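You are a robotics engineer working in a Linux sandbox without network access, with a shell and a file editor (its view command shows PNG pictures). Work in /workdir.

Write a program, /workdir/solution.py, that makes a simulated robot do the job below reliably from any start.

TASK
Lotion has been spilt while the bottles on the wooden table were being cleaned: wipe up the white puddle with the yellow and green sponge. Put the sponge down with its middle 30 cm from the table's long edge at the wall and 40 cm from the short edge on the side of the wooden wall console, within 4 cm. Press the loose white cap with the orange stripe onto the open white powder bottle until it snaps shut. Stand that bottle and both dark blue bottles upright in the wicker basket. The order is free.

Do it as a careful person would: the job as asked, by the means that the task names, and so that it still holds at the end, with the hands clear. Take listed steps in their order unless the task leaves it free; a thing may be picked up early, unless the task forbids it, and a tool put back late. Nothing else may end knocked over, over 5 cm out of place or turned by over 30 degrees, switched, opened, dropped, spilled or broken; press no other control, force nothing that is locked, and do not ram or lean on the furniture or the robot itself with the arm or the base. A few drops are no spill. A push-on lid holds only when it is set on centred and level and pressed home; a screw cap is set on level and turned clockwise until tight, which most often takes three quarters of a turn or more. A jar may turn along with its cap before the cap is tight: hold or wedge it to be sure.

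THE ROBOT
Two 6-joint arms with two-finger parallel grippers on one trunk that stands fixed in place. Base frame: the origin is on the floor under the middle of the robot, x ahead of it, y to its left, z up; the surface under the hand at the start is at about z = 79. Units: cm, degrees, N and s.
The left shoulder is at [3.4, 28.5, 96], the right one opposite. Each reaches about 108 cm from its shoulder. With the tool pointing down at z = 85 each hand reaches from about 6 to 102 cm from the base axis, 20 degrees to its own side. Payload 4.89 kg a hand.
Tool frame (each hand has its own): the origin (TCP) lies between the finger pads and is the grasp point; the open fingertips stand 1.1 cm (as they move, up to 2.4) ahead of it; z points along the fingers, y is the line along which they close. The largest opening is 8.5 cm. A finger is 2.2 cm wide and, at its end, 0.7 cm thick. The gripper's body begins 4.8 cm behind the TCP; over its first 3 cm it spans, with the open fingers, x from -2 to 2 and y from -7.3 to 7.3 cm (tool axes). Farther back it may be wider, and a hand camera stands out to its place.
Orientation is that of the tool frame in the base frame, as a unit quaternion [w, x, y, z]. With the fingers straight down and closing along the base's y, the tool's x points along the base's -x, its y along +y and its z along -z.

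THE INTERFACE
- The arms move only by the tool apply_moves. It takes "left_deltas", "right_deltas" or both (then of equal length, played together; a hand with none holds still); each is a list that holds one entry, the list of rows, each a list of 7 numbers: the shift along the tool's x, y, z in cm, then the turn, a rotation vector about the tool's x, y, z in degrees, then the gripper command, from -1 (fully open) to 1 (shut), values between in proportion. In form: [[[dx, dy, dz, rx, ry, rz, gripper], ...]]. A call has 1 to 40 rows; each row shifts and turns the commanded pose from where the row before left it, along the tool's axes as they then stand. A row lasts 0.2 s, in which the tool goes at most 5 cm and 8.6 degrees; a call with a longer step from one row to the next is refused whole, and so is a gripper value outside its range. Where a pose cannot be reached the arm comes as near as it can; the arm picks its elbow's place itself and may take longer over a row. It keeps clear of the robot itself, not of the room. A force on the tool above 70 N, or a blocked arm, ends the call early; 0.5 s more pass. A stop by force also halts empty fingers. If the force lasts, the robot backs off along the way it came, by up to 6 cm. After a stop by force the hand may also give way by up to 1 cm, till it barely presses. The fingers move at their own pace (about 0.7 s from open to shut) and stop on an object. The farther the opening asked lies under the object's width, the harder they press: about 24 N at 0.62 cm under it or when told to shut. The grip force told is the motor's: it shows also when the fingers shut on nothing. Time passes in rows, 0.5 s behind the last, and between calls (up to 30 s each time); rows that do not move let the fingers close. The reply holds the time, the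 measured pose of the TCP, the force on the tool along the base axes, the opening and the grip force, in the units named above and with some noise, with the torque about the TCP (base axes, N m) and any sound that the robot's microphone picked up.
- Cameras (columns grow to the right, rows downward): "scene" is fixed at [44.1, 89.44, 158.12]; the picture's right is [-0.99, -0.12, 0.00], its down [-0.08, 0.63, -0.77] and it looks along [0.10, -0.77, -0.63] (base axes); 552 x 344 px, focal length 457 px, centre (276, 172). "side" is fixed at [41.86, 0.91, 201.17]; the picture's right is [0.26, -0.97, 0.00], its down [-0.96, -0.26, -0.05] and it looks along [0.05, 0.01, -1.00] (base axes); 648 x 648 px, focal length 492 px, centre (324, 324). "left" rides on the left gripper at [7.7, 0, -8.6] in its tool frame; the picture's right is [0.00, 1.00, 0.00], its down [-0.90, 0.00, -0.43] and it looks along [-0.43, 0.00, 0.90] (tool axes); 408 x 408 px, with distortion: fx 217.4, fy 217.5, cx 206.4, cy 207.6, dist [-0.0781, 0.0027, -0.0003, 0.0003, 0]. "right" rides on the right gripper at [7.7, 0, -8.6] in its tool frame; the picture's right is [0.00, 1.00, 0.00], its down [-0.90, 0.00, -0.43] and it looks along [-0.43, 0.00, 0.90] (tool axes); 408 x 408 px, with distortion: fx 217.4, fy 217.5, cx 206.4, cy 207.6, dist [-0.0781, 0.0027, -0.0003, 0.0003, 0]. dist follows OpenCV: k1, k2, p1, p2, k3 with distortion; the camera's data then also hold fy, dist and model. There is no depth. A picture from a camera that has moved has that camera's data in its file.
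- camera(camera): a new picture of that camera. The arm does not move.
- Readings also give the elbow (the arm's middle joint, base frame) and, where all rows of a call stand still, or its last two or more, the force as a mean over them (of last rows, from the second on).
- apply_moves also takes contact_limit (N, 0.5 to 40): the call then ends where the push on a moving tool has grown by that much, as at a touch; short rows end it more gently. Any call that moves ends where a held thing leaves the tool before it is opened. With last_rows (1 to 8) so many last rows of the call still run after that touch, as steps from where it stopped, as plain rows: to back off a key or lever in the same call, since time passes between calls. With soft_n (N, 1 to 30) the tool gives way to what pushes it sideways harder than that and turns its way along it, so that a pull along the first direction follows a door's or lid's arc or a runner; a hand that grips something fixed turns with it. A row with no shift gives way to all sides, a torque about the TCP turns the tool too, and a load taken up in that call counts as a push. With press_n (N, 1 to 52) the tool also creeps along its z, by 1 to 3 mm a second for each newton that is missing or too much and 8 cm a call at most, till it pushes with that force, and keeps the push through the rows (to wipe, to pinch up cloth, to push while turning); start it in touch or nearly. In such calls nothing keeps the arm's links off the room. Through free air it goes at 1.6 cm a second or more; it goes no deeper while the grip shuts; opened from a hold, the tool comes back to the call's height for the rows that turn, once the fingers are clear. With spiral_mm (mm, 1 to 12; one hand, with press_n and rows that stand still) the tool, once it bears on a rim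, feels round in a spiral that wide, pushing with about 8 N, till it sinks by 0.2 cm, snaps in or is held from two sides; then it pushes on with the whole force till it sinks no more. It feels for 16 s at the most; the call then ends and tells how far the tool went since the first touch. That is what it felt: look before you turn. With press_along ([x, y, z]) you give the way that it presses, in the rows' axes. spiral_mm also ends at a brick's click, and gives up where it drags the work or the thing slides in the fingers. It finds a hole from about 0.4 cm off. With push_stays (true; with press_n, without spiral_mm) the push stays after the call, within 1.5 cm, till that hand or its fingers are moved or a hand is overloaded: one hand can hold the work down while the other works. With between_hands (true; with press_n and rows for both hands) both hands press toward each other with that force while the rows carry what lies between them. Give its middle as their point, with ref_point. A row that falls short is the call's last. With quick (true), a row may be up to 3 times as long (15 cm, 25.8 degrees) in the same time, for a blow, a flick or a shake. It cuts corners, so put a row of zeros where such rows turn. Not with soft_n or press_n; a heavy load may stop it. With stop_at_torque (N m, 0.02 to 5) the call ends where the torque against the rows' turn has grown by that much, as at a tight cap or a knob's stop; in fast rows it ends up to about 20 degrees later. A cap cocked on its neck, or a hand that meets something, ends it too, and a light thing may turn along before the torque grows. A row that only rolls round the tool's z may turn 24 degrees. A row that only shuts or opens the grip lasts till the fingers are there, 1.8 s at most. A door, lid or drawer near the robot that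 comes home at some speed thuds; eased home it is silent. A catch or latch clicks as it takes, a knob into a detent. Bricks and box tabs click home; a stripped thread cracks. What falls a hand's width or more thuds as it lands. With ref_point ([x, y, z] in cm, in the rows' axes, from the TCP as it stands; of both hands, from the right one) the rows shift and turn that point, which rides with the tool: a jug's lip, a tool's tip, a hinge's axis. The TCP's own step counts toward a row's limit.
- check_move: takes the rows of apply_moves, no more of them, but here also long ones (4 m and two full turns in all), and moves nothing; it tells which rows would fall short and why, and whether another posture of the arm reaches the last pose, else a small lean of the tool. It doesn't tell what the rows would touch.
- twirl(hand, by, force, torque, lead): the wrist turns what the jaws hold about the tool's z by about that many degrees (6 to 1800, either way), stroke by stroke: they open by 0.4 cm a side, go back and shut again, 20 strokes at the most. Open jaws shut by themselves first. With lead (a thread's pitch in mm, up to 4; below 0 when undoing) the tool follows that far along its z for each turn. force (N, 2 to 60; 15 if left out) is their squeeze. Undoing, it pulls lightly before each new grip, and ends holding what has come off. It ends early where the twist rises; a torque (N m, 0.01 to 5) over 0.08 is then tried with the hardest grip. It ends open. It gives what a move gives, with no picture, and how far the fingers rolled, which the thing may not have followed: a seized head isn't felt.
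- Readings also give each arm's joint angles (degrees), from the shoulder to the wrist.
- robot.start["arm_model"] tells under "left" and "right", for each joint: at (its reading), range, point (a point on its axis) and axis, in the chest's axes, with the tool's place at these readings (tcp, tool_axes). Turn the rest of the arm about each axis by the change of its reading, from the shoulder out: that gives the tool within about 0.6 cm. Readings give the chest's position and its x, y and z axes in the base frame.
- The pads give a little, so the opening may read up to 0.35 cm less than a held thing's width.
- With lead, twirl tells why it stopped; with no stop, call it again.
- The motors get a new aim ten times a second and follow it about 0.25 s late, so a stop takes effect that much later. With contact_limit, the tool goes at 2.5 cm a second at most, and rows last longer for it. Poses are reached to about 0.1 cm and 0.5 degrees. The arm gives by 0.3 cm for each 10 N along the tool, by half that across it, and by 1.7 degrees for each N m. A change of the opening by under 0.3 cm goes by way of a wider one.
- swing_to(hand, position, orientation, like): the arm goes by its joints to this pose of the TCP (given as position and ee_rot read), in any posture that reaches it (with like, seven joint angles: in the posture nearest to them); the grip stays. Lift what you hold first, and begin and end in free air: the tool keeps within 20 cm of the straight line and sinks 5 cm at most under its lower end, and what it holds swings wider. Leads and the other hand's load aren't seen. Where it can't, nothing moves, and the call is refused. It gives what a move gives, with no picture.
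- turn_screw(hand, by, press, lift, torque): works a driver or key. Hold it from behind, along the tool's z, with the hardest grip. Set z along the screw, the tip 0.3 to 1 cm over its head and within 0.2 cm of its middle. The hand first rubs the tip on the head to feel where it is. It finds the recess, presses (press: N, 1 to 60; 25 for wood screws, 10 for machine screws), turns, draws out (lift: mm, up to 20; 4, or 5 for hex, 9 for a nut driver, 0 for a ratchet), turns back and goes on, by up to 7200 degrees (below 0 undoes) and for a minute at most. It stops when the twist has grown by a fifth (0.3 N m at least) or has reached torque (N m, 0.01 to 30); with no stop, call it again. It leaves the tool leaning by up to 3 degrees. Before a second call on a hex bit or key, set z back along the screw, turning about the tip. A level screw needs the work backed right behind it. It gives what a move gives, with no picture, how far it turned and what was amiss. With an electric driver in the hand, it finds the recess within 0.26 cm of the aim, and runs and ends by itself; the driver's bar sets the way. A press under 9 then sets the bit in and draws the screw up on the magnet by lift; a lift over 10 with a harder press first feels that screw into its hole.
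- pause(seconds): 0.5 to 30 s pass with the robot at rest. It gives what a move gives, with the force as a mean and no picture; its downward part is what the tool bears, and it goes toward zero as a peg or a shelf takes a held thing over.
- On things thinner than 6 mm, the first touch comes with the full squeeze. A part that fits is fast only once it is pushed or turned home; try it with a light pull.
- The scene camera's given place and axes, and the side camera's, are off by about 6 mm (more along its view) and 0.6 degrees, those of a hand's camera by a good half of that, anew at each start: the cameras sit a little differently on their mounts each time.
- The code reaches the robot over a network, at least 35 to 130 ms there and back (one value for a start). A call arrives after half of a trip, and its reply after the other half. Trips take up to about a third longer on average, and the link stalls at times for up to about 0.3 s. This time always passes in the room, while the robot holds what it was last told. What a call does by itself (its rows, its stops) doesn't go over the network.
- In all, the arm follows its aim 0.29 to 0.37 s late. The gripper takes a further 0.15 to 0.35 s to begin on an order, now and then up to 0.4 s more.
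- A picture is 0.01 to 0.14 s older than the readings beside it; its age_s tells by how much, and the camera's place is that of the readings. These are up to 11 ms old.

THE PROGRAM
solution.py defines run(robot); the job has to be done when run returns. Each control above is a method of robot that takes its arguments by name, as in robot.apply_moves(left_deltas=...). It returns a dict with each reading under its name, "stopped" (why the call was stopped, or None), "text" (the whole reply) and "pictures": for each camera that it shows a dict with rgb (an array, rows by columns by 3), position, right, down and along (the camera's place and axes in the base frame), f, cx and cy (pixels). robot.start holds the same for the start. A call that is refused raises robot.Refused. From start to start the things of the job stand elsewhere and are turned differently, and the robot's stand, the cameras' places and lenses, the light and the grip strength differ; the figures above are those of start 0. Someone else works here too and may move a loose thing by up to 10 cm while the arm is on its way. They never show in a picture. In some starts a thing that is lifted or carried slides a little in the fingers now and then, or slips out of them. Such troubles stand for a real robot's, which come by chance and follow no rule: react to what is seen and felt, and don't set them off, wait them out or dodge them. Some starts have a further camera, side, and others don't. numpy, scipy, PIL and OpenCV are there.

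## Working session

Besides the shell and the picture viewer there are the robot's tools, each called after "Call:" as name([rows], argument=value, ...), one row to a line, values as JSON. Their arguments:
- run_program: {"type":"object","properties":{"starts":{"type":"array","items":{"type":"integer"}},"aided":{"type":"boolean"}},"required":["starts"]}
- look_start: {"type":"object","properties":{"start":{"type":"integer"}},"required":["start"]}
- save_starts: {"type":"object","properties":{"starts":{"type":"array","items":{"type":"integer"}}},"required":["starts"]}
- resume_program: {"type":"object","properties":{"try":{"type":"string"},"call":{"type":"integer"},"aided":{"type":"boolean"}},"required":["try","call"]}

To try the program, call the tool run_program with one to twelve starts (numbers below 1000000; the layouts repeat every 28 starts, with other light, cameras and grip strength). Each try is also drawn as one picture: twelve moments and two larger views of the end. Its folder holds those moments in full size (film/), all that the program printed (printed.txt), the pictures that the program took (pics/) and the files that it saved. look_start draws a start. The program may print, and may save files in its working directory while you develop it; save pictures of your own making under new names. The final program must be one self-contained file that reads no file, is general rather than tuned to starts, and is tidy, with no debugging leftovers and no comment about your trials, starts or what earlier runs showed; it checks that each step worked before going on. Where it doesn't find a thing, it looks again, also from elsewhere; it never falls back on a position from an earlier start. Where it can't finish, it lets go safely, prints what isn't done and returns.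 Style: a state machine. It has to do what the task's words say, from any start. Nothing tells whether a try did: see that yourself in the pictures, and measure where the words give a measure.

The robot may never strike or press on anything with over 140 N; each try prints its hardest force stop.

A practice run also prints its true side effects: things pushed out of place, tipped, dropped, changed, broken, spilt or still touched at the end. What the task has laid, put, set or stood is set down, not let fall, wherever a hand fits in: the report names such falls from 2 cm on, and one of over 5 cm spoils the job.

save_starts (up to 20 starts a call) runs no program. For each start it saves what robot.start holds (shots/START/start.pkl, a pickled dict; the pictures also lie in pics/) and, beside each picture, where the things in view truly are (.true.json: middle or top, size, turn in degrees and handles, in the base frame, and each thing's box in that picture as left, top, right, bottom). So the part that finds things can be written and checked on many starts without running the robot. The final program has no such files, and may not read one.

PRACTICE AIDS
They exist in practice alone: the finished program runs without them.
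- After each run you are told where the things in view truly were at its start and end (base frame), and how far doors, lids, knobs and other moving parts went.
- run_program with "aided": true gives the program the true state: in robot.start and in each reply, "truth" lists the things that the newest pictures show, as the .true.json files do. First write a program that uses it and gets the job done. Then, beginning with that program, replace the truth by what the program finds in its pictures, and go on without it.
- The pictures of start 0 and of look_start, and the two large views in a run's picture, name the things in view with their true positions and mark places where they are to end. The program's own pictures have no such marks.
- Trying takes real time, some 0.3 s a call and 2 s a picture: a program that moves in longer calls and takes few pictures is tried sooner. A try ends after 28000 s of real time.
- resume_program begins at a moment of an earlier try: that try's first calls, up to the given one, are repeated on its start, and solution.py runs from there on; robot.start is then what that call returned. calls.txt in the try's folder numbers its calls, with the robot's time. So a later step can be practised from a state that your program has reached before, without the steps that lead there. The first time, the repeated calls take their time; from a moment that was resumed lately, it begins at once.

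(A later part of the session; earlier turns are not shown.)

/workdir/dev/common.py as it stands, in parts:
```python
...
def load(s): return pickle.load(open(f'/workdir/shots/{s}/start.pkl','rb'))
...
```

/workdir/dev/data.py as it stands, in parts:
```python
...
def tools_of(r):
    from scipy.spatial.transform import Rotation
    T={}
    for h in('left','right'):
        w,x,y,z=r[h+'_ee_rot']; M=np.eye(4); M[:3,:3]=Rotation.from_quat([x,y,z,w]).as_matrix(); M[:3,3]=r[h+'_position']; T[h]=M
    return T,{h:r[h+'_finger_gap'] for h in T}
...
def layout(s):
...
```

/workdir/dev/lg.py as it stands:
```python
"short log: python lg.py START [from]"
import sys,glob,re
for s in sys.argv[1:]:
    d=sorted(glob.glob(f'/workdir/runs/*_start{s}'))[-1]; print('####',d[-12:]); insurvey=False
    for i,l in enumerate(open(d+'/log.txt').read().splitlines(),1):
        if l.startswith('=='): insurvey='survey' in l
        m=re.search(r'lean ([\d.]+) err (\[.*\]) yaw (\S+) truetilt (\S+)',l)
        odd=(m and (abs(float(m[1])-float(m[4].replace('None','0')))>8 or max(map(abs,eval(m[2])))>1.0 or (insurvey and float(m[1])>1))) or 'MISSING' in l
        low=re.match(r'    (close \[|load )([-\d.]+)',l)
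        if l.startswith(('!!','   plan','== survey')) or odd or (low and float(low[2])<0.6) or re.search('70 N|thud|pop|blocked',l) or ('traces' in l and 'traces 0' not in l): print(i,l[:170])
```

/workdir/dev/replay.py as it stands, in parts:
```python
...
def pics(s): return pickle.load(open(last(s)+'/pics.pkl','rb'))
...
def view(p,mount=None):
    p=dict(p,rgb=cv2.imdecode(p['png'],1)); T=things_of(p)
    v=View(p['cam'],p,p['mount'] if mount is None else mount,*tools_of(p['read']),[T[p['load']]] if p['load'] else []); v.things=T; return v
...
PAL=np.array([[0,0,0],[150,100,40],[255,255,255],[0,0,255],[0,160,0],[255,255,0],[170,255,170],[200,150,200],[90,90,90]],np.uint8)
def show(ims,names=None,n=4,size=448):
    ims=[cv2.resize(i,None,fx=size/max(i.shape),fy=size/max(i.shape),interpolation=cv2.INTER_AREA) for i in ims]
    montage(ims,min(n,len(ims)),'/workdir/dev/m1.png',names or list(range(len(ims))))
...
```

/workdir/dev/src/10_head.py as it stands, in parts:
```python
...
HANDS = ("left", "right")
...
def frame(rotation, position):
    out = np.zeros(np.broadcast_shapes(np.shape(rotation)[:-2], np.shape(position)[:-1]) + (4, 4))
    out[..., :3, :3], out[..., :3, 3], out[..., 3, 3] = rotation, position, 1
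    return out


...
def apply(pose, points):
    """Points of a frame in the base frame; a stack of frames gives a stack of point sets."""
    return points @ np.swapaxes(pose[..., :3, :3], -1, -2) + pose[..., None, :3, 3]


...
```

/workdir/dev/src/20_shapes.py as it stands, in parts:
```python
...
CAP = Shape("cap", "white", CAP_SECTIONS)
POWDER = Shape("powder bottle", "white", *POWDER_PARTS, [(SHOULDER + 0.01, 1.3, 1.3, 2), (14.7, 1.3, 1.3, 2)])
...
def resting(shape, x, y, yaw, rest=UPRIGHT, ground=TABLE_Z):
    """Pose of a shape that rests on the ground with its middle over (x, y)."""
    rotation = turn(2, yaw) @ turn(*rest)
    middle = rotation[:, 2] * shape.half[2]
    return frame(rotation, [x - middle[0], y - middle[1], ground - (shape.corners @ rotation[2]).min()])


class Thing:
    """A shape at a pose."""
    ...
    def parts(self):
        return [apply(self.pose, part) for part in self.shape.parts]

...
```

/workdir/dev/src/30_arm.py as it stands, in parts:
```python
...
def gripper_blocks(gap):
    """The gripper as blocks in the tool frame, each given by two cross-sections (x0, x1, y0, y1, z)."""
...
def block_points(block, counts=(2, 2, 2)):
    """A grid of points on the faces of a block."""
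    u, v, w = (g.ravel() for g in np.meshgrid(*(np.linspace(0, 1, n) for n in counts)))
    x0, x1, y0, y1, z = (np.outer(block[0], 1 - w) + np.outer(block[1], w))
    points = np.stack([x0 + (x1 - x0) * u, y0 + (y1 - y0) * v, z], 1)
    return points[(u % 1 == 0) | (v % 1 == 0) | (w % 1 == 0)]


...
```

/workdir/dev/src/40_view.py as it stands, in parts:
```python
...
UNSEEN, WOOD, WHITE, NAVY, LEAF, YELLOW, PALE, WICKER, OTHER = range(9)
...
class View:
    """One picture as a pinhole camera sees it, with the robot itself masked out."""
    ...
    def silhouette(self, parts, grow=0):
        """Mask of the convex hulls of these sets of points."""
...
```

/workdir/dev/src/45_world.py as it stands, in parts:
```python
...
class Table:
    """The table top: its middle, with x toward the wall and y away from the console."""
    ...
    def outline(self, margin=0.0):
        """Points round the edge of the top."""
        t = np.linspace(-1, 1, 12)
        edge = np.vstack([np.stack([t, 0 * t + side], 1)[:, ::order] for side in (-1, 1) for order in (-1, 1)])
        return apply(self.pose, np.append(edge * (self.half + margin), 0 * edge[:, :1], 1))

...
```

Call:
run_program(starts=[331,303,334,308,309,311,315,316,318,321,324,325], aided=true)

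```text
start 331: the program ran to its end; ended at 431 s after 189 calls; force stops 0; side effects: none; picture: runs/021_start331/film.png
truly, at the start (base frame, cm): sponge middle [36.2, -4.4, 80.6]; wooden table top [60.0, 10.0, 79.0], turned -90.0 degrees; powder bottle middle [71.9, 22.1, 86.3], turned 18.0 degrees; wicker basket middle [28.6, 48.3, 84.5], turned 90.0 degrees; lotion bottle middle [79.1, 11.0, 88.4], turned 70.0 degrees; lotion bottle middle [76.5, -2.2, 88.4], turned 65.0 degrees; flip lid middle [83.5, 31.2, 96.9], turned to -0.0 degrees (shut 0.0, open 150.0); nail brush middle [70.0, 42.0, 80.7], turned -20.0 degrees; lotion bottle middle [83.5, 31.2, 87.7], turned -90.0 degrees; face cloth middle [64.1, 65.9, 79.3], its own corners [[47.8, 80.9, 79.4], [49.1, 50.7, 79.4], [79.5, 51.5, 79.3], [78.1, 81.6, 79.6]], 100% lying open; lid middle [91.0, 45.0, 83.8], turned -60.0 degrees; spray bottle trigger middle [89.1, 78.5, 101.5], turned to -0.0 degrees (shut 0.0, open 20.0); bottle cap middle [79.1, 11.0, 97.5], turned 70.0 degrees; face cream jar middle [91.0, 45.0, 81.5], turned -60.0 degrees
truly, at the end (base frame, cm): sponge middle [69.9, -24.8, 80.6]; wooden table top [60.0, 10.0, 79.0], turned -90.0 degrees; powder bottle middle [28.7, 56.2, 87.1], turned 109.0 degrees; wicker basket middle [28.6, 48.3, 84.5], turned 90.0 degrees; lotion bottle middle [28.6, 46.6, 89.2], turned 124.0 degrees; lotion bottle middle [28.8, 38.7, 89.2], turned 180.0 degrees; wipes lid middle [43.9, -52.1, 84.5], turned to 163.2 degrees (shut 0.0, open 172.0); bottle cap middle [28.8, 38.7, 98.3], turned 180.0 degrees; bottle cap middle [28.6, 46.6, 98.3], turned 124.0 degrees
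truly, parts that move: flip lid turns from 0 (shut) to 150 (open) degrees: -0 at the start, -0 to -0 on the way, -0 at the end; spray bottle trigger turns from 0 (shut) to 20 (open) degrees: -0 at the start, -0 to -0 on the way, -0 at the end; wipes lid turns from 0 (shut) to 172 (open) degrees: 163.2 at the start, 163.2 to 163.2 on the way, 163.2 at the end
The job is done.
calls 189 t 430.2 cpu 159

start 303: the program ran to its end; ended at 423 s after 189 calls; force stops 0; side effects: none; picture: runs/021_start303/film.png
truly, at the start (base frame, cm): sponge middle [36.2, -4.4, 80.6]; wooden table top [60.0, 10.0, 79.0], turned -90.0 degrees; powder bottle middle [71.9, 22.1, 86.3], turned 18.0 degrees; wicker basket middle [28.6, 48.3, 84.5], turned 90.0 degrees; lotion bottle middle [79.1, 11.0, 88.4], turned 70.0 degrees; lotion bottle middle [76.5, -2.2, 88.4], turned 65.0 degrees; bottle cap middle [79.1, 11.0, 97.5], turned 70.0 degrees; flip lid middle [83.5, 31.2, 96.9], turned to -0.0 degrees (shut 0.0, open 150.0); bottle cap middle [76.5, -2.2, 97.5], turned 65.0 degrees
truly, at the end (base frame, cm): sponge middle [69.8, -24.1, 80.6]; wooden table top [60.0, 10.0, 79.0], turned -90.0 degrees; powder bottle middle [28.9, 56.4, 87.1], turned 109.0 degrees; wicker basket middle [28.6, 48.3, 84.5], turned 90.0 degrees; lotion bottle middle [28.7, 46.8, 89.2], turned 120.0 degrees; lotion bottle middle [28.7, 38.6, 89.2], turned 178.0 degrees; wipes lid middle [43.9, -52.1, 84.5], turned to 163.2 degrees (shut 0.0, open 172.0); bottle cap middle [28.7, 38.6, 98.3], turned 178.0 degrees; bottle cap middle [28.7, 46.8, 98.3], turned 120.0 degrees
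truly, parts that move: flip lid turns from 0 (shut) to 150 (open) degrees: -0 at the start, -0 to -0 on the way, -0 at the end; wipes lid turns from 0 (shut) to 172 (open) degrees: 163.2 at the start, 163.2 to 163.2 on the way, 163.2 at the end
The job is done.
calls 189 t 423.1 cpu 143

start 334: the program ran to its end; ended at 348 s after 187 calls; force stops 0; side effects: none; picture: runs/021_start334/film.png
truly, at the start (base frame, cm): sponge middle [36.1, -4.8, 80.6]; wooden table top [70.0, 15.0, 79.0], turned -90.0 degrees; powder bottle middle [92.0, 20.7, 86.3], turned 121.0 degrees; wicker basket middle [49.5, 32.7, 84.5], turned 14.0 degrees; lotion bottle middle [81.1, 21.5, 88.4], turned 2.0 degrees; lotion bottle middle [101.4, 11.8, 88.4], turned -92.0 degrees; bottle cap middle [81.1, 21.5, 97.5], turned 2.0 degrees
truly, at the end (base frame, cm): sponge middle [79.4, -19.7, 80.6]; wooden table top [70.0, 15.0, 79.0], turned -90.0 degrees; powder bottle middle [49.6, 32.8, 87.1], turned 120.0 degrees; wicker basket middle [49.5, 32.7, 84.5], turned 14.0 degrees; lotion bottle middle [40.3, 30.4, 89.2], turned -75.0 degrees; lotion bottle middle [58.7, 35.1, 89.2], turned -78.0 degrees
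truly, parts that move: flip lid turns from 0 (shut) to 150 (open) degrees: -0 at the start, -0 to -0 on the way, -0 at the end; wipes lid turns from 0 (shut) to 172 (open) degrees: 163.2 at the start, 163.2 to 163.2 on the way, 163.2 at the end
The job is done.
calls 187 t 347.1 cpu 17

start 308: the program ran to its end; ended at 140 s after 74 calls; force stops 0; side effects: sponge was laid on the spill, not wiped over it; picture: runs/021_start308/film.png
truly, at the start (base frame, cm): sponge middle [32.3, -21.9, 80.6]; wooden table top [65.0, 10.0, 79.0], turned -90.0 degrees; powder bottle middle [94.0, 15.3, 86.3], turned 23.0 degrees; wicker basket middle [47.6, 21.7, 84.5], turned 133.0 degrees; lotion bottle middle [96.3, 3.8, 88.4], turned 50.0 degrees; lotion bottle middle [85.4, -13.5, 88.4], turned -64.0 degrees; flip lid middle [79.2, 25.2, 96.9], turned to -0.0 degrees (shut 0.0, open 150.0); lotion bottle middle [79.2, 25.2, 87.7], turned -90.0 degrees; bottle cap middle [85.4, -13.5, 97.5], turned -64.0 degrees
truly, at the end (base frame, cm): sponge middle [32.3, -21.9, 80.6]; wooden table top [65.0, 10.0, 79.0], turned -90.0 degrees; powder bottle middle [94.0, 15.3, 86.3], turned 23.0 degrees; wicker basket middle [47.6, 21.7, 84.5], turned 133.0 degrees; lotion bottle middle [96.3, 3.8, 88.4], turned 50.0 degrees; lotion bottle middle [85.4, -13.5, 88.4], turned -64.0 degrees
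truly, parts that move: flip lid turns from 0 (shut) to 150 (open) degrees: -0 at the start, -0 to -0 on the way, -0 at the end
Trouble: the table was not found
Trouble: the table was not found
Trouble: the table was not found
Trouble: the table was not found
Not done: everything, since the table was not found.
calls 74 t 139.6 cpu 3

start 309: the program ran to its end; ended at 363 s after 189 calls; force stops 0; side effects: none; picture: runs/021_start309/film.png
truly, at the start (base frame, cm): sponge middle [39.8, -26.3, 80.6]; wooden table top [70.0, 10.0, 79.0], turned -90.0 degrees; powder bottle middle [94.6, 33.6, 86.3], turned 20.0 degrees; wicker basket middle [46.2, 12.0, 84.5], turned -8.0 degrees; lotion bottle middle [99.0, -3.5, 88.4], turned 123.0 degrees; lotion bottle middle [92.3, -29.0, 88.4], turned -123.0 degrees; wet wipe middle [55.1, -44.5, 82.6], its own corners [[49.1, -41.8, 81.6], [61.2, -43.3, 81.6], [61.6, -39.7, 82.7], [50.4, -40.7, 83.1]], 47% lying open
truly, at the end (base frame, cm): sponge middle [78.8, -24.4, 80.6]; wooden table top [70.0, 10.0, 79.0], turned -90.0 degrees; powder bottle middle [46.3, 12.1, 87.1], turned -79.0 degrees; wicker basket middle [46.2, 12.0, 84.5], turned -8.0 degrees; lotion bottle middle [37.0, 13.2, 89.2], turned 82.0 degrees; lotion bottle middle [55.4, 10.9, 89.2], turned -98.0 degrees; wipes lid middle [53.9, -52.1, 84.5], turned to 163.2 degrees (shut 0.0, open 172.0)
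truly, parts that move: flip lid turns from 0 (shut) to 150 (open) degrees: -0 at the start, -0 to -0 on the way, -0 at the end; wipes lid turns from 0 (shut) to 172 (open) degrees: 163.2 at the start, 163.2 to 163.2 on the way, 163.2 at the end
The job is done.
calls 189 t 362.9 cpu 28

start 311: the program ran to its end; ended at 348 s after 187 calls; force stops 0; side effects: none; picture: runs/021_start311/film.png
truly, at the start (base frame, cm): sponge middle [36.7, 7.1, 80.6]; wooden table top [60.0, 15.0, 79.0], turned -90.0 degrees; powder bottle middle [92.8, 21.3, 86.3], turned 26.0 degrees; wicker basket middle [34.9, 33.8, 84.5], turned 101.0 degrees; lotion bottle middle [96.1, 34.4, 88.4], turned -76.0 degrees; lotion bottle middle [95.0, -14.7, 88.4], turned -161.0 degrees; flip lid middle [83.5, 38.8, 96.9], turned to -0.0 degrees (shut 0.0, open 150.0)
truly, at the end (base frame, cm): sponge middle [69.3, -19.7, 80.6]; wooden table top [60.0, 15.0, 79.0], turned -90.0 degrees; powder bottle middle [34.9, 33.7, 87.1], turned 145.0 degrees; wicker basket middle [35.0, 33.9, 84.5], turned 100.0 degrees; lotion bottle middle [33.2, 43.0, 89.2], turned 11.0 degrees; lotion bottle middle [36.3, 24.6, 89.2], turned -141.0 degrees; bottle cap middle [33.2, 43.0, 98.3], turned 11.0 degrees; wipes lid middle [43.9, -47.1, 84.5], turned to 163.2 degrees (shut 0.0, open 172.0)
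truly, parts that move: flip lid turns from 0 (shut) to 150 (open) degrees: -0 at the start, -0 to -0 on the way, -0 at the end; wipes lid turns from 0 (shut) to 172 (open) degrees: 163.2 at the start, 163.2 to 163.2 on the way, 163.2 at the end
The job is done.
calls 187 t 347.9 cpu 22

start 315: the program ran to its end; ended at 369 s after 194 calls; force stops 0; side effects: none; picture: runs/021_start315/film.png
truly, at the start (base frame, cm): sponge middle [43.3, -18.0, 80.6]; wooden table top [60.0, 10.0, 79.0], turned -90.0 degrees; powder bottle middle [80.4, 13.9, 86.3], turned 56.0 degrees; wicker basket middle [39.9, 17.0, 84.5], turned 135.0 degrees; lotion bottle middle [91.3, 6.6, 88.4], turned 164.0 degrees; lotion bottle middle [96.6, -29.4, 88.4], turned -60.0 degrees; wet wipe middle [45.1, -44.5, 82.6], its own corners [[39.1, -41.8, 81.6], [51.2, -43.3, 81.6], [51.6, -39.7, 82.7], [40.4, -40.7, 83.1]], 47% lying open; wet wipes pack middle [44.7, -45.8, 81.2], turned -7.0 degrees; wet wipe middle [44.6, -46.8, 81.5], its own corners [[38.5, -45.0, 81.6], [50.8, -46.5, 81.6], [51.4, -41.6, 81.4], [39.1, -40.0, 81.4]], 67% lying open; bottle cap middle [67.0, 7.0, 81.0], turned -90.0 degrees; wipes lid middle [43.9, -52.1, 84.5], turned to 163.2 degrees (shut 0.0, open 172.0); flip lid middle [89.3, 25.2, 96.9], turned to -0.0 degrees (shut 0.0, open 150.0); nail brush middle [70.0, 42.0, 80.7], turned -20.0 degrees
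truly, at the end (base frame, cm): sponge middle [69.9, -24.7, 80.6]; wooden table top [60.0, 10.0, 79.0], turned -90.0 degrees; powder bottle middle [39.9, 17.1, 87.1], turned 30.0 degrees; wicker basket middle [39.9, 17.0, 84.5], turned 135.0 degrees; lotion bottle middle [46.7, 10.4, 89.2], turned -134.0 degrees; lotion bottle middle [32.8, 23.9, 89.2], turned 45.0 degrees; wipes lid middle [43.9, -52.1, 84.5], turned to 163.2 degrees (shut 0.0, open 172.0)
truly, parts that move: wipes lid turns from 0 (shut) to 172 (open) degrees: 163.2 at the start, 163.2 to 163.2 on the way, 163.2 at the end; flip lid turns from 0 (shut) to 150 (open) degrees: -0 at the start, -0 to -0 on the way, -0 at the end
The job is done.
calls 194 t 368.4 cpu 20

start 316: the program ran to its end; ended at 323 s after 184 calls; force stops 0; side effects: none; picture: runs/021_start316/film.png
truly, at the start (base frame, cm): sponge middle [39.9, -15.8, 80.6]; wooden table top [60.0, 15.0, 79.0], turned -90.0 degrees; powder bottle middle [78.5, 26.8, 86.3], turned -101.0 degrees; wicker basket middle [41.1, 32.0, 84.5], turned -156.0 degrees; lotion bottle middle [78.1, -3.1, 88.4], turned -7.0 degrees; lotion bottle middle [89.1, -23.5, 88.4], turned -32.0 degrees; bottle cap middle [78.1, -3.1, 97.5], turned -7.0 degrees; bottle cap middle [89.1, -23.5, 97.5], turned -32.0 degrees; wet wipe middle [45.1, -39.5, 82.6], its own corners [[39.1, -36.8, 81.6], [51.2, -38.3, 81.6], [51.6, -34.7, 82.7], [40.4, -35.7, 83.1]], 47% lying open; wet wipe middle [44.8, -39.8, 81.5], its own corners [[38.5, -40.0, 81.6], [50.8, -41.7, 81.7], [50.2, -46.5, 81.5], [37.9, -45.1, 81.5]], 66% lying open; wet wipe middle [44.6, -41.8, 81.5], its own corners [[38.5, -40.0, 81.6], [50.8, -41.5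, 81.6], [51.4, -36.6, 81.4], [39.1, -35.0, 81.4]], 67% lying open; wet wipes pack middle [44.7, -40.8, 81.2], turned -7.0 degrees; wipes lid middle [43.9, -47.1, 84.5], turned to 163.2 degrees (shut 0.0, open 172.0)
truly, at the end (base frame, cm): sponge middle [69.7, -19.9, 80.6]; wooden table top [60.0, 15.0, 79.0], turned -90.0 degrees; powder bottle middle [41.0, 31.9, 87.1], turned 129.0 degrees; wicker basket middle [41.1, 32.0, 84.5], turned -156.0 degrees; lotion bottle middle [49.6, 36.0, 89.2], turned -65.0 degrees; lotion bottle middle [32.3, 28.1, 89.2], turned 115.0 degrees; bottle cap middle [49.6, 36.0, 98.3], turned -65.0 degrees; bottle cap middle [41.0, 31.9, 94.8], turned -51.0 degrees; wipes lid middle [43.9, -47.1, 84.5], turned to 163.2 degrees (shut 0.0, open 172.0)
truly, parts that move: wipes lid turns from 0 (shut) to 172 (open) degrees: 163.2 at the start, 163.2 to 163.2 on the way, 163.2 at the end; flip lid turns from 0 (shut) to 150 (open) degrees: -0 at the start, -0 to -0 on the way, -0 at the end
The job is done.
calls 184 t 322.9 cpu 26

start 318: the program ran to its end; ended at 383 s after 204 calls; force stops 0; side effects: none; picture: runs/021_start318/film.png
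truly, at the start (base frame, cm): sponge middle [32.6, -23.7, 80.6]; wooden table top [65.0, 10.0, 79.0], turned -90.0 degrees; powder bottle middle [63.2, 11.1, 86.3], turned -141.0 degrees; wicker basket middle [37.6, 11.9, 84.5], turned -85.0 degrees; lotion bottle middle [92.0, 9.9, 88.4], turned 73.0 degrees; lotion bottle middle [75.3, -14.8, 88.4], turned 73.0 degrees; flip lid middle [79.8, 25.2, 96.9], turned to -0.0 degrees (shut 0.0, open 150.0); bottle cap middle [75.3, -14.8, 97.5], turned 73.0 degrees; lotion bottle middle [79.8, 25.2, 87.7], turned -90.0 degrees; wet wipe middle [50.1, -44.5, 82.6], its own corners [[44.1, -41.8, 81.6], [56.2, -43.3, 81.6], [56.6, -39.7, 82.7], [45.4, -40.7, 83.1]], 47% lying open; wet wipe middle [49.8, -44.8, 81.5], its own corners [[43.5, -45.0, 81.6], [55.8, -46.7, 81.7], [55.2, -51.5, 81.5], [42.9, -50.1, 81.5]], 66% lying open; wet wipe middle [49.6, -46.8, 81.5], its own corners [[43.5, -45.0, 81.6], [55.8, -46.5, 81.6], [56.4, -41.6, 81.4], [44.1, -40.0, 81.4]], 67% lying open; wipes lid middle [48.9, -52.1, 84.5], turned to 163.2 degrees (shut 0.0, open 172.0); nail brush middle [75.0, 42.0, 80.7], turned -20.0 degrees; wet wipes pack middle [49.7, -45.8, 81.2], turned -7.0 degrees; bottle cap middle [92.0, 9.9, 97.5], turned 73.0 degrees
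truly, at the end (base frame, cm): sponge middle [74.3, -24.2, 80.6]; wooden table top [65.0, 10.0, 79.0], turned -90.0 degrees; powder bottle middle [37.6, 12.0, 87.1], turned -175.0 degrees; wicker basket middle [37.6, 11.9, 84.5], turned -85.0 degrees; lotion bottle middle [38.5, 2.6, 89.2], turned 5.0 degrees; lotion bottle middle [36.9, 21.2, 89.2], turned 7.0 degrees; wipes lid middle [48.9, -52.1, 84.5], turned to 163.2 degrees (shut 0.0, open 172.0)
truly, parts that move: flip lid turns from 0 (shut) to 150 (open) degrees: -0 at the start, -0 to -0 on the way, -0 at the end; wipes lid turns from 0 (shut) to 172 (open) degrees: 163.2 at the start, 163.2 to 163.2 on the way, 163.2 at the end
The job is done.
calls 204 t 382.9 cpu 25

start 321: the program ran to its end; ended at 346 s after 185 calls; force stops 0; side effects: none; picture: runs/021_start321/film.png
truly, at the start (base frame, cm): sponge middle [38.4, -14.1, 80.6]; wooden table top [60.0, 10.0, 79.0], turned -90.0 degrees; powder bottle middle [75.7, -4.2, 86.3], turned 170.0 degrees; wicker basket middle [38.2, 30.1, 84.5], turned -96.0 degrees; lotion bottle middle [95.7, 0.8, 88.4], turned -85.0 degrees; lotion bottle middle [82.3, -15.9, 88.4], turned -71.0 degrees; flip lid middle [83.5, 22.1, 96.9], turned to -0.0 degrees (shut 0.0, open 150.0); bottle cap middle [82.3, -15.9, 97.5], turned -71.0 degrees; wet wipe middle [45.1, -44.5, 82.6], its own corners [[39.1, -41.8, 81.6], [51.2, -43.3, 81.6], [51.6, -39.7, 82.7], [40.4, -40.7, 83.1]], 47% lying open; bottle cap middle [67.0, 7.0, 81.0], turned -90.0 degrees; lotion bottle middle [83.5, 22.1, 87.7], turned -90.0 degrees; wet wipe middle [44.6, -46.8, 81.5], its own corners [[38.5, -45.0, 81.6], [50.8, -46.5, 81.6], [51.4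, -41.6, 81.4], [39.1, -40.0, 81.4]], 67% lying open; wet wipes pack middle [44.7, -45.8, 81.2], turned -7.0 degrees; wipes lid middle [43.9, -52.1, 84.5], turned to 163.2 degrees (shut 0.0, open 172.0)
truly, at the end (base frame, cm): sponge middle [69.3, -24.4, 80.6]; wooden table top [60.0, 10.0, 79.0], turned -90.0 degrees; powder bottle middle [38.1, 30.1, 87.1], turned 174.0 degrees; wicker basket middle [38.2, 30.1, 84.5], turned -96.0 degrees; lotion bottle middle [37.0, 20.4, 89.2], turned -7.0 degrees; lotion bottle middle [38.9, 39.4, 89.2], turned 6.0 degrees; bottle cap middle [38.9, 39.4, 98.3], turned 6.0 degrees; wipes lid middle [43.9, -52.1, 84.5], turned to 163.2 degrees (shut 0.0, open 172.0)
truly, parts that move: flip lid turns from 0 (shut) to 150 (open) degrees: -0 at the start, -0 to -0 on the way, -0 at the end; wipes lid turns from 0 (shut) to 172 (open) degrees: 163.2 at the start, 163.2 to 163.2 on the way, 163.2 at the end
The job is done.
calls 185 t 345.5 cpu 31

start 324: the program ran to its end; ended at 323 s after 170 calls; force stops 0; side effects: none; picture: runs/021_start324/film.png
truly, at the start (base frame, cm): sponge middle [52.7, -27.0, 80.6]; wooden table top [70.0, 10.0, 79.0], turned -90.0 degrees; powder bottle middle [86.0, 20.8, 86.3], turned -145.0 degrees; wicker basket middle [45.6, 22.5, 84.5], turned 32.0 degrees; lotion bottle middle [101.1, 11.6, 88.4], turned 27.0 degrees; lotion bottle middle [83.7, -9.6, 88.4], turned 54.0 degrees; bottle cap middle [77.0, 7.0, 81.0], turned -90.0 degrees
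truly, at the end (base frame, cm): sponge middle [79.4, -24.9, 80.6]; wooden table top [70.0, 10.0, 79.0], turned -90.0 degrees; powder bottle middle [45.5, 22.3, 87.1], turned 122.0 degrees; wicker basket middle [45.6, 22.5, 84.5], turned 32.0 degrees; lotion bottle middle [37.7, 17.4, 89.2], turned 123.0 degrees; lotion bottle middle [53.5, 27.6, 89.2], turned 123.0 degrees; wipes lid middle [53.9, -52.1, 84.5], turned to 163.2 degrees (shut 0.0, open 172.0)
truly, parts that move: flip lid turns from 0 (shut) to 150 (open) degrees: -0 at the start, -0 to -0 on the way, -0 at the end; wipes lid turns from 0 (shut) to 172 (open) degrees: 163.2 at the start, 163.2 to 163.2 on the way, 163.2 at the end
The job is done.
calls 170 t 322.9 cpu 26

start 325: the program ran to its end; ended at 343 s after 187 calls; force stops 0; side effects: none; picture: runs/021_start325/film.png
truly, at the start (base frame, cm): sponge middle [45.2, -21.6, 80.6]; wooden table top [65.0, 10.0, 79.0], turned -90.0 degrees; powder bottle middle [76.4, -1.7, 86.3], turned -161.0 degrees; wicker basket middle [36.3, 18.6, 84.5], turned -76.0 degrees; lotion bottle middle [97.4, 7.7, 88.4], turned 43.0 degrees; lotion bottle middle [98.2, -2.5, 88.4], turned 1.0 degrees; flip lid middle [84.2, 25.2, 96.9], turned to -0.0 degrees (shut 0.0, open 150.0); lotion bottle middle [84.2, 25.2, 87.7], turned -90.0 degrees; nail brush middle [75.0, 42.0, 80.7], turned -20.0 degrees; bottle cap middle [72.0, 7.0, 81.0], turned -90.0 degrees; wet wipe middle [50.1, -44.5, 82.6], its own corners [[44.1, -41.8, 81.6], [56.2, -43.3, 81.6], [56.6, -39.7, 82.7], [45.4, -40.7, 83.1]], 47% lying open
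truly, at the end (base frame, cm): sponge middle [74.7, -24.8, 80.6]; wooden table top [65.0, 10.0, 79.0], turned -90.0 degrees; powder bottle middle [36.5, 18.7, 87.1], turned -166.0 degrees; wicker basket middle [36.3, 18.6, 84.5], turned -76.0 degrees; lotion bottle middle [34.0, 28.4, 89.2], turned -167.0 degrees; lotion bottle middle [38.7, 9.3, 89.2], turned 13.0 degrees; wipes lid middle [48.9, -52.1, 84.5], turned to 163.2 degrees (shut 0.0, open 172.0)
truly, parts that move: flip lid turns from 0 (shut) to 150 (open) degrees: -0 at the start, -0 to -0 on the way, -0 at the end; wipes lid turns from 0 (shut) to 172 (open) degrees: 163.2 at the start, 163.2 to 163.2 on the way, 163.2 at the end
The job is done.
calls 187 t 343.1 cpu 26
```

```bash
cd /workdir/dev; python lg.py 331 303 334 309 311 315 316 318 321 324 325 | grep -v "== survey $" | grep -v "plan"; grep "    table" ../runs/021_start324/log.txt; python - <<'E'
from replay import *
P=pics(308); V=[view(p) for p in P[:8]]
show([x for v in V[:2]+V[4:6] for x in (v.rgb,PAL[v.colours])],None,4,360)
E
```

```text
#### 021_start331
#### 021_start303
#### 021_start334
#### 021_start309
60     powder bottle [46.1, 11.9, 99.8] yaw -66 lean 0.3 err [-0.03, -0.02, -1.03] yaw -4 truetilt 0
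#### 021_start311
#### 021_start315
#### 021_start316
#### 021_start318
201     traces 15 [59.8, -12.2, 79.0]
#### 021_start321
#### 021_start324
#### 021_start325
    table [69.25, 10.25] spill 548 ['side'] {'left': [-0.2, 0.1, 0.3, 0.1, -0.1, 0.1], 'right': [0.6, -0.1, -0.4, 0.2, -0.1, 0.4]}
    table [69.25, 10.25] spill 0 ['side'] {'left': [-0.2, 0.1, 0.3, 0.1, -0.1, 0.1], 'right': [0.6, -0.1, -0.4, 0.2, -0.1, 0.4]}
```

View /workdir/dev/m1.png

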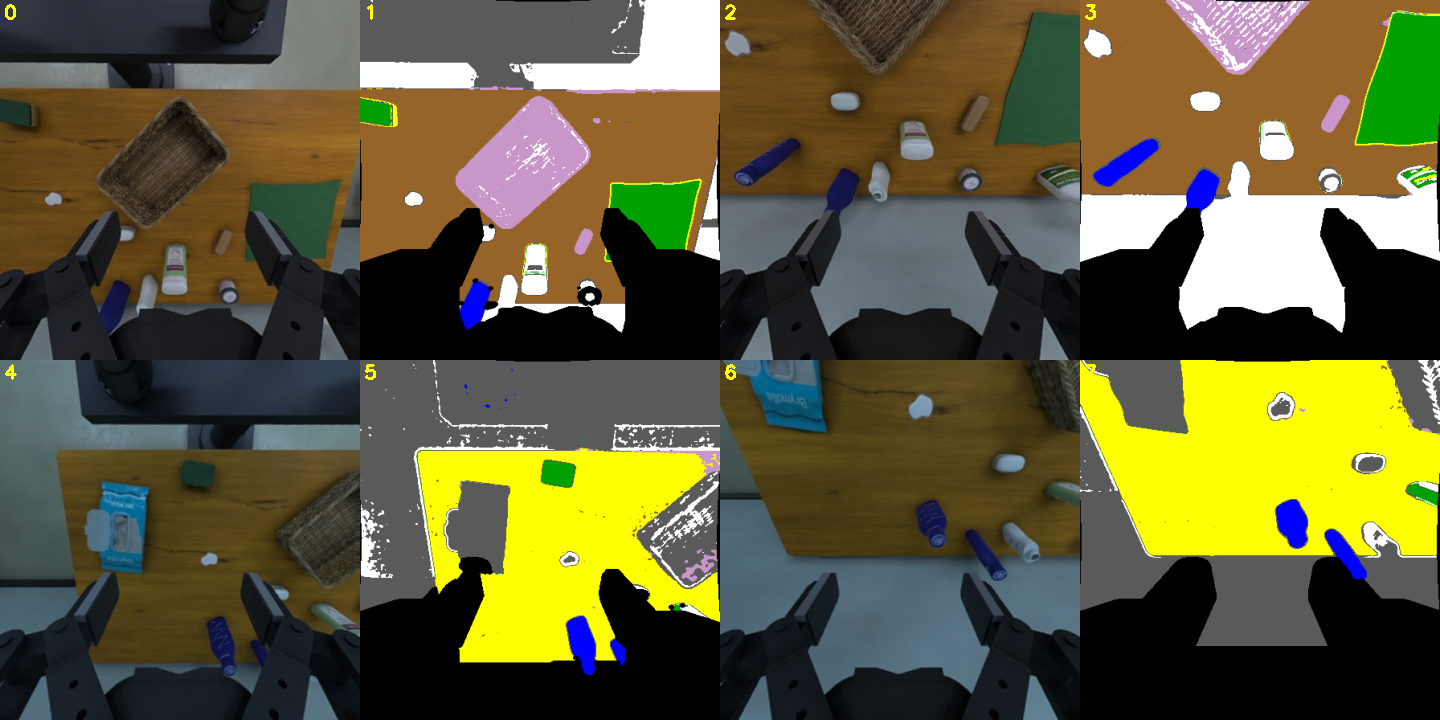

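Call:
save_starts(starts=[308,324,400,401,402,403,404,405,406,407,408,409,410,411,412,413,414,415,416,417])

```text
shots/308: start.pkl, pics/000_scene.true.json, pics/000_right.true.json, pics/000_left.true.json, pics/000_side.true.json
shots/324: start.pkl, pics/000_scene.true.json, pics/000_right.true.json, pics/000_left.true.json, pics/000_side.true.json
shots/400: start.pkl, pics/000_scene.true.json, pics/000_right.true.json, pics/000_left.true.json, pics/000_side.true.json
shots/401: start.pkl, pics/000_scene.true.json, pics/000_right.true.json, pics/000_left.true.json, pics/000_side.true.json
shots/402: start.pkl, pics/000_scene.true.json, pics/000_right.true.json, pics/000_left.true.json, pics/000_side.true.json
shots/403: start.pkl, pics/000_scene.true.json, pics/000_right.true.json, pics/000_left.true.json, pics/000_side.true.json
shots/404: start.pkl, pics/000_scene.true.json, pics/000_right.true.json, pics/000_left.true.json, pics/000_side.true.json
shots/405: start.pkl, pics/000_scene.true.json, pics/000_right.true.json, pics/000_left.true.json, pics/000_side.true.json
shots/406: start.pkl, pics/000_scene.true.json, pics/000_right.true.json, pics/000_left.true.json, pics/000_side.true.json
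shots/407: start.pkl, pics/000_scene.true.json, pics/000_right.true.json, pics/000_left.true.json, pics/000_side.true.json
shots/408: start.pkl, pics/000_scene.true.json, pics/000_right.true.json, pics/000_left.true.json, pics/000_side.true.json
shots/409: start.pkl, pics/000_scene.true.json, pics/000_right.true.json, pics/000_left.true.json, pics/000_side.true.json
shots/410: start.pkl, pics/000_scene.true.json, pics/000_right.true.json, pics/000_left.true.json, pics/000_side.true.json
shots/411: start.pkl, pics/000_scene.true.json, pics/000_right.true.json, pics/000_left.true.json, pics/000_side.true.json
shots/412: start.pkl, pics/000_scene.true.json, pics/000_right.true.json, pics/000_left.true.json, pics/000_side.true.json
shots/413: start.pkl, pics/000_scene.true.json, pics/000_right.true.json, pics/000_left.true.json, pics/000_side.true.json
shots/414: start.pkl, pics/000_scene.true.json, pics/000_right.true.json, pics/000_left.true.json, pics/000_side.true.json
shots/415: start.pkl, pics/000_scene.true.json, pics/000_right.true.json, pics/000_left.true.json, pics/000_side.true.json
shots/416: start.pkl, pics/000_scene.true.json, pics/000_right.true.json, pics/000_left.true.json, pics/000_side.true.json
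shots/417: start.pkl, pics/000_scene.true.json, pics/000_right.true.json, pics/000_left.true.json, pics/000_side.true.json
```

Call:
save_starts(starts=[418,419,420,421,422,423,424,425,426,427,428,429,430,431,432,433,434,435,436,437])

```text
shots/418: start.pkl, pics/000_scene.true.json, pics/000_right.true.json, pics/000_left.true.json, pics/000_side.true.json
shots/419: start.pkl, pics/000_scene.true.json, pics/000_right.true.json, pics/000_left.true.json, pics/000_side.true.json
shots/420: start.pkl, pics/000_scene.true.json, pics/000_right.true.json, pics/000_left.true.json, pics/000_side.true.json
shots/421: start.pkl, pics/000_scene.true.json, pics/000_right.true.json, pics/000_left.true.json, pics/000_side.true.json
shots/422: start.pkl, pics/000_scene.true.json, pics/000_right.true.json, pics/000_left.true.json, pics/000_side.true.json
shots/423: start.pkl, pics/000_scene.true.json, pics/000_right.true.json, pics/000_left.true.json, pics/000_side.true.json
shots/424: start.pkl, pics/000_scene.true.json, pics/000_right.true.json, pics/000_left.true.json, pics/000_side.true.json
shots/425: start.pkl, pics/000_scene.true.json, pics/000_right.true.json, pics/000_left.true.json, pics/000_side.true.json
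shots/426: start.pkl, pics/000_scene.true.json, pics/000_right.true.json, pics/000_left.true.json, pics/000_side.true.json
shots/427: start.pkl, pics/000_scene.true.json, pics/000_right.true.json, pics/000_left.true.json, pics/000_side.true.json
shots/428: start.pkl, pics/000_scene.true.json, pics/000_right.true.json, pics/000_left.true.json, pics/000_side.true.json
shots/429: start.pkl, pics/000_scene.true.json, pics/000_right.true.json, pics/000_left.true.json, pics/000_side.true.json
shots/430: start.pkl, pics/000_scene.true.json, pics/000_right.true.json, pics/000_left.true.json, pics/000_side.true.json
shots/431: start.pkl, pics/000_scene.true.json, pics/000_right.true.json, pics/000_left.true.json, pics/000_side.true.json
shots/432: start.pkl, pics/000_scene.true.json, pics/000_right.true.json, pics/000_left.true.json, pics/000_side.true.json
shots/433: start.pkl, pics/000_scene.true.json, pics/000_right.true.json, pics/000_left.true.json, pics/000_side.true.json
shots/434: start.pkl, pics/000_scene.true.json, pics/000_right.true.json, pics/000_left.true.json, pics/000_side.true.json
shots/435: start.pkl, pics/000_scene.true.json, pics/000_right.true.json, pics/000_left.true.json, pics/000_side.true.json
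shots/436: start.pkl, pics/000_scene.true.json, pics/000_right.true.json, pics/000_left.true.json, pics/000_side.true.json
shots/437: start.pkl, pics/000_scene.true.json, pics/000_right.true.json, pics/000_left.true.json, pics/000_side.true.json
```

Call:
save_starts(starts=[438,439,440,441,442,443,444,445,446,447,448,449,450,451,452,453,454,455,456,457])

```text
shots/438: start.pkl, pics/000_scene.true.json, pics/000_right.true.json, pics/000_left.true.json, pics/000_side.true.json
shots/439: start.pkl, pics/000_scene.true.json, pics/000_right.true.json, pics/000_left.true.json, pics/000_side.true.json
shots/440: start.pkl, pics/000_scene.true.json, pics/000_right.true.json, pics/000_left.true.json, pics/000_side.true.json
shots/441: start.pkl, pics/000_scene.true.json, pics/000_right.true.json, pics/000_left.true.json, pics/000_side.true.json
shots/442: start.pkl, pics/000_scene.true.json, pics/000_right.true.json, pics/000_left.true.json, pics/000_side.true.json
shots/443: start.pkl, pics/000_scene.true.json, pics/000_right.true.json, pics/000_left.true.json, pics/000_side.true.json
shots/444: start.pkl, pics/000_scene.true.json, pics/000_right.true.json, pics/000_left.true.json, pics/000_side.true.json
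shots/445: start.pkl, pics/000_scene.true.json, pics/000_right.true.json, pics/000_left.true.json, pics/000_side.true.json
shots/446: start.pkl, pics/000_scene.true.json, pics/000_right.true.json, pics/000_left.true.json, pics/000_side.true.json
shots/447: start.pkl, pics/000_scene.true.json, pics/000_right.true.json, pics/000_left.true.json, pics/000_side.true.json
shots/448: start.pkl, pics/000_scene.true.json, pics/000_right.true.json, pics/000_left.true.json, pics/000_side.true.json
shots/449: start.pkl, pics/000_scene.true.json, pics/000_right.true.json, pics/000_left.true.json, pics/000_side.true.json
shots/450: start.pkl, pics/000_scene.true.json, pics/000_right.true.json, pics/000_left.true.json, pics/000_side.true.json
shots/451: start.pkl, pics/000_scene.true.json, pics/000_right.true.json, pics/000_left.true.json, pics/000_side.true.json
shots/452: start.pkl, pics/000_scene.true.json, pics/000_right.true.json, pics/000_left.true.json, pics/000_side.true.json
shots/453: start.pkl, pics/000_scene.true.json, pics/000_right.true.json, pics/000_left.true.json, pics/000_side.true.json
shots/454: start.pkl, pics/000_scene.true.json, pics/000_right.true.json, pics/000_left.true.json, pics/000_side.true.json
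shots/455: start.pkl, pics/000_scene.true.json, pics/000_right.true.json, pics/000_left.true.json, pics/000_side.true.json
shots/456: start.pkl, pics/000_scene.true.json, pics/000_right.true.json, pics/000_left.true.json, pics/000_side.true.json
shots/457: start.pkl, pics/000_scene.true.json, pics/000_right.true.json, pics/000_left.true.json, pics/000_side.true.json
```

```bash
cd /workdir/dev; cat > t_cast.py <<'E'
from replay import *
rows={}
def chroma(rgb):
    r,g,b=np.moveaxis(cv2.GaussianBlur(rgb.astype(np.float32),(0,0),0.8)+4,-1,0); return np.log(r/g),np.log(g/b),g
for f in sorted(glob.glob('/workdir/shots/*/start.pkl')):
    s=int(f.split('/')[-2]); d=pickle.load(open(f,'rb')); T,G=tools_of(d); L,tab=layout(s); tb=Table(frame(np.eye(3),tab))
    for c,p in d['pictures'].items():
        v=View(c,p,np.zeros(6),T,G); w,y,g=chroma(v.rgb)
        top=v.silhouette([tb.outline(-2)]); wood=top&(y>0.5)&(w>0.0)
        med=lambda m:[np.median(a[m]) if m.sum()>25 else np.nan for a in (w,y,g)]
        W=med(wood)
        wh=np.zeros(v.size,bool)
        for k,x,yy,yaw in L:
            if k in('powder','cap'):
                sh={'powder':POWDER,'cap':CAP}[k]; wh|=v.silhouette(Thing(sh,resting(sh,x,yy,yaw)).parts(),-2)
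        wh&=(y<0.4)&(g>0.9*W[2])&(y>-0.45)&(v.colours!=UNSEEN)
        if c in HANDS: own=v.silhouette([apply(T[c],block_points(b)) for b in gripper_blocks(G[c])[:8]],-6)&(y<0.3)
        else: own=v.silhouette([apply(T[h],block_points(b)) for h in HANDS for b in gripper_blocks(G[h])],-1)&(y<0.3)&(g<W[2])
        grey=(np.abs(w)<0.4)&(np.abs(y)<0.35)&~top&(g>40)
        rows[s,c]=W+med(wh)+med(own)+med(grey)+[wood.mean()]
pickle.dump(rows,open('cast.pkl','wb'))
E
python t_cast.py; python - <<'E'
import pickle,numpy as np
R=pickle.load(open('/workdir/dev/cast.pkl','rb')); np.set_printoptions(precision=2,suppress=True,linewidth=170)
print('cols: wood w,y,g | white w,y,g | gripper w,y,g | grey w,y,g | share')
for cams in (('left','right'),('scene',),('side',)):
    A=np.array([v for k,v in R.items() if k[1] in cams]); print(cams,len(A))
    for q in (0,5,50,95,100): print(q,np.nanpercentile(A,q,axis=0))
    print('sd',np.nanstd(A,0))
    for j,n in ((0,'wood'),(6,'gripper'),(9,'grey')):
        print(' white -',n,np.nanmean(A[:,3:5]-A[:,j:j+2],0),np.nanstd(A[:,3:5]-A[:,j:j+2],0),' wood -',np.nanmean(A[:,0:2]-A[:,j:j+2],0),np.nanstd(A[:,0:2]-A[:,j:j+2],0))
for k in ((308,'left'),(308,'right'),(308,'scene'),(308,'side'),(324,'scene')): print(k,np.array(R[k]))
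E
```

```text
cols: wood w,y,g | white w,y,g | gripper w,y,g | grey w,y,g | share
('left', 'right') 204
0 [ 0.21  0.93 63.83 -0.21 -0.12 78.13 -0.25 -0.19 23.95 -0.24 -0.12 49.49  0.32]
5 [  0.33   0.99  67.84  -0.08  -0.03 112.95  -0.08  -0.08  26.74  -0.11  -0.03  97.17   0.36]
50 [  0.38   1.08  78.6   -0.02   0.01 141.76  -0.02  -0.02  31.28  -0.06   0.02 113.86   0.44]
95 [  0.44   1.16  97.91   0.04   0.07 179.79   0.05   0.05  38.63   0.     0.08 133.01   0.52]
100 [  0.49   1.22 116.37   0.09   0.12 207.63   0.11   0.08  46.18   0.05   0.16 144.65   0.59]
sd [ 0.04  0.05  9.15  0.04  0.03 20.36  0.04  0.04  3.9   0.04  0.04 13.21  0.05]
 white - wood [-0.41 -1.06] [0.02 0.03]  wood - [0. 0.] [0. 0.]
 white - gripper [-0.    0.03] [0.02 0.02]  wood - [0.41 1.1 ] [0.01 0.03]
 white - grey [ 0.03 -0.01] [0.02 0.02]  wood - [0.44 1.06] [0.02 0.03]
('scene',) 102
0 [ 0.28  0.91 37.48 -0.13 -0.04 66.96 -0.19 -0.06 10.33 -0.18 -0.05 67.7   0.14]
5 [ 0.33  0.95 62.9  -0.07 -0.02 87.3  -0.1  -0.04 21.24 -0.11 -0.03 88.85  0.19]
50 [  0.38   1.1   71.74  -0.01   0.04 113.41  -0.03   0.02  25.88  -0.05   0.01 110.97   0.26]
95 [  0.44   1.2   82.23   0.04   0.12 142.27   0.03   0.1   33.26   0.01   0.06 129.7    0.34]
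100 [  0.51   1.3   97.19   0.11   0.14 152.8    0.1    0.16  44.74   0.07   0.1  154.23   0.43]
sd [ 0.04  0.08  7.11  0.04  0.04 16.05  0.04  0.04  4.11  0.04  0.03 12.36  0.05]
 white - wood [-0.4  -1.05] [0.02 0.07]  wood - [0. 0.] [0. 0.]
 white - gripper [0.02 0.02] [0.02 0.03]  wood - [0.42 1.07] [0.01 0.07]
 white - grey [0.04 0.03] [0.02 0.02]  wood - [0.44 1.08] [0.01 0.07]
('side',) 102
0 [  0.33   0.89  57.01  -0.13  -0.08 103.68  -0.08  -0.11  23.44  -0.09  -0.06  77.52   0.21]
5 [  0.34   1.    64.48  -0.1   -0.04 117.4   -0.04  -0.03  24.83  -0.08  -0.03  94.65   0.25]
50 [  0.38   1.08  72.2   -0.07   0.01 136.37  -0.     0.04  34.78  -0.04   0.02 113.58   0.38]
95 [  0.43   1.16  85.89  -0.01   0.05 166.2    0.06   0.1   49.06   0.     0.08 133.56   0.47]
100 [  0.46   1.21 102.03   0.     0.07 189.15   0.08   0.12  59.2    0.04   0.12 148.54   0.59]
sd [ 0.03  0.06  7.12  0.03  0.03 14.94  0.03  0.04  7.27  0.03  0.03 12.31  0.07]
 white - wood [-0.45 -1.08] [0.01 0.04]  wood - [0. 0.] [0. 0.]
 white - gripper [-0.06 -0.03] [0.03 0.03]  wood - [0.38 1.05] [0.02 0.05]
 white - grey [-0.03 -0.02] [0.02 0.02]  wood - [0.42 1.06] [0.01 0.05]
(308, 'left') [  0.36   0.96  77.92  -0.05  -0.06 137.8   -0.05  -0.1   30.    -0.09  -0.05 111.58   0.44]
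(308, 'right') [  0.21   0.93  63.83  -0.21  -0.12 131.74  -0.25  -0.19  25.9   -0.24  -0.12  93.77   0.42]
(308, 'scene') [  0.38   1.07  70.89  -0.03  -0.   128.55  -0.05  -0.01  29.3   -0.06  -0.02 110.62   0.3 ]
(308, 'side') [  0.36   1.03  65.24  -0.09  -0.05 121.56  -0.01  -0.02  32.83  -0.06  -0.03  94.65   0.46]
(324, 'scene') [  0.44   1.26  74.2    0.05   0.12 125.65   0.02   0.12  25.14   0.01   0.08 110.47   0.27]
```

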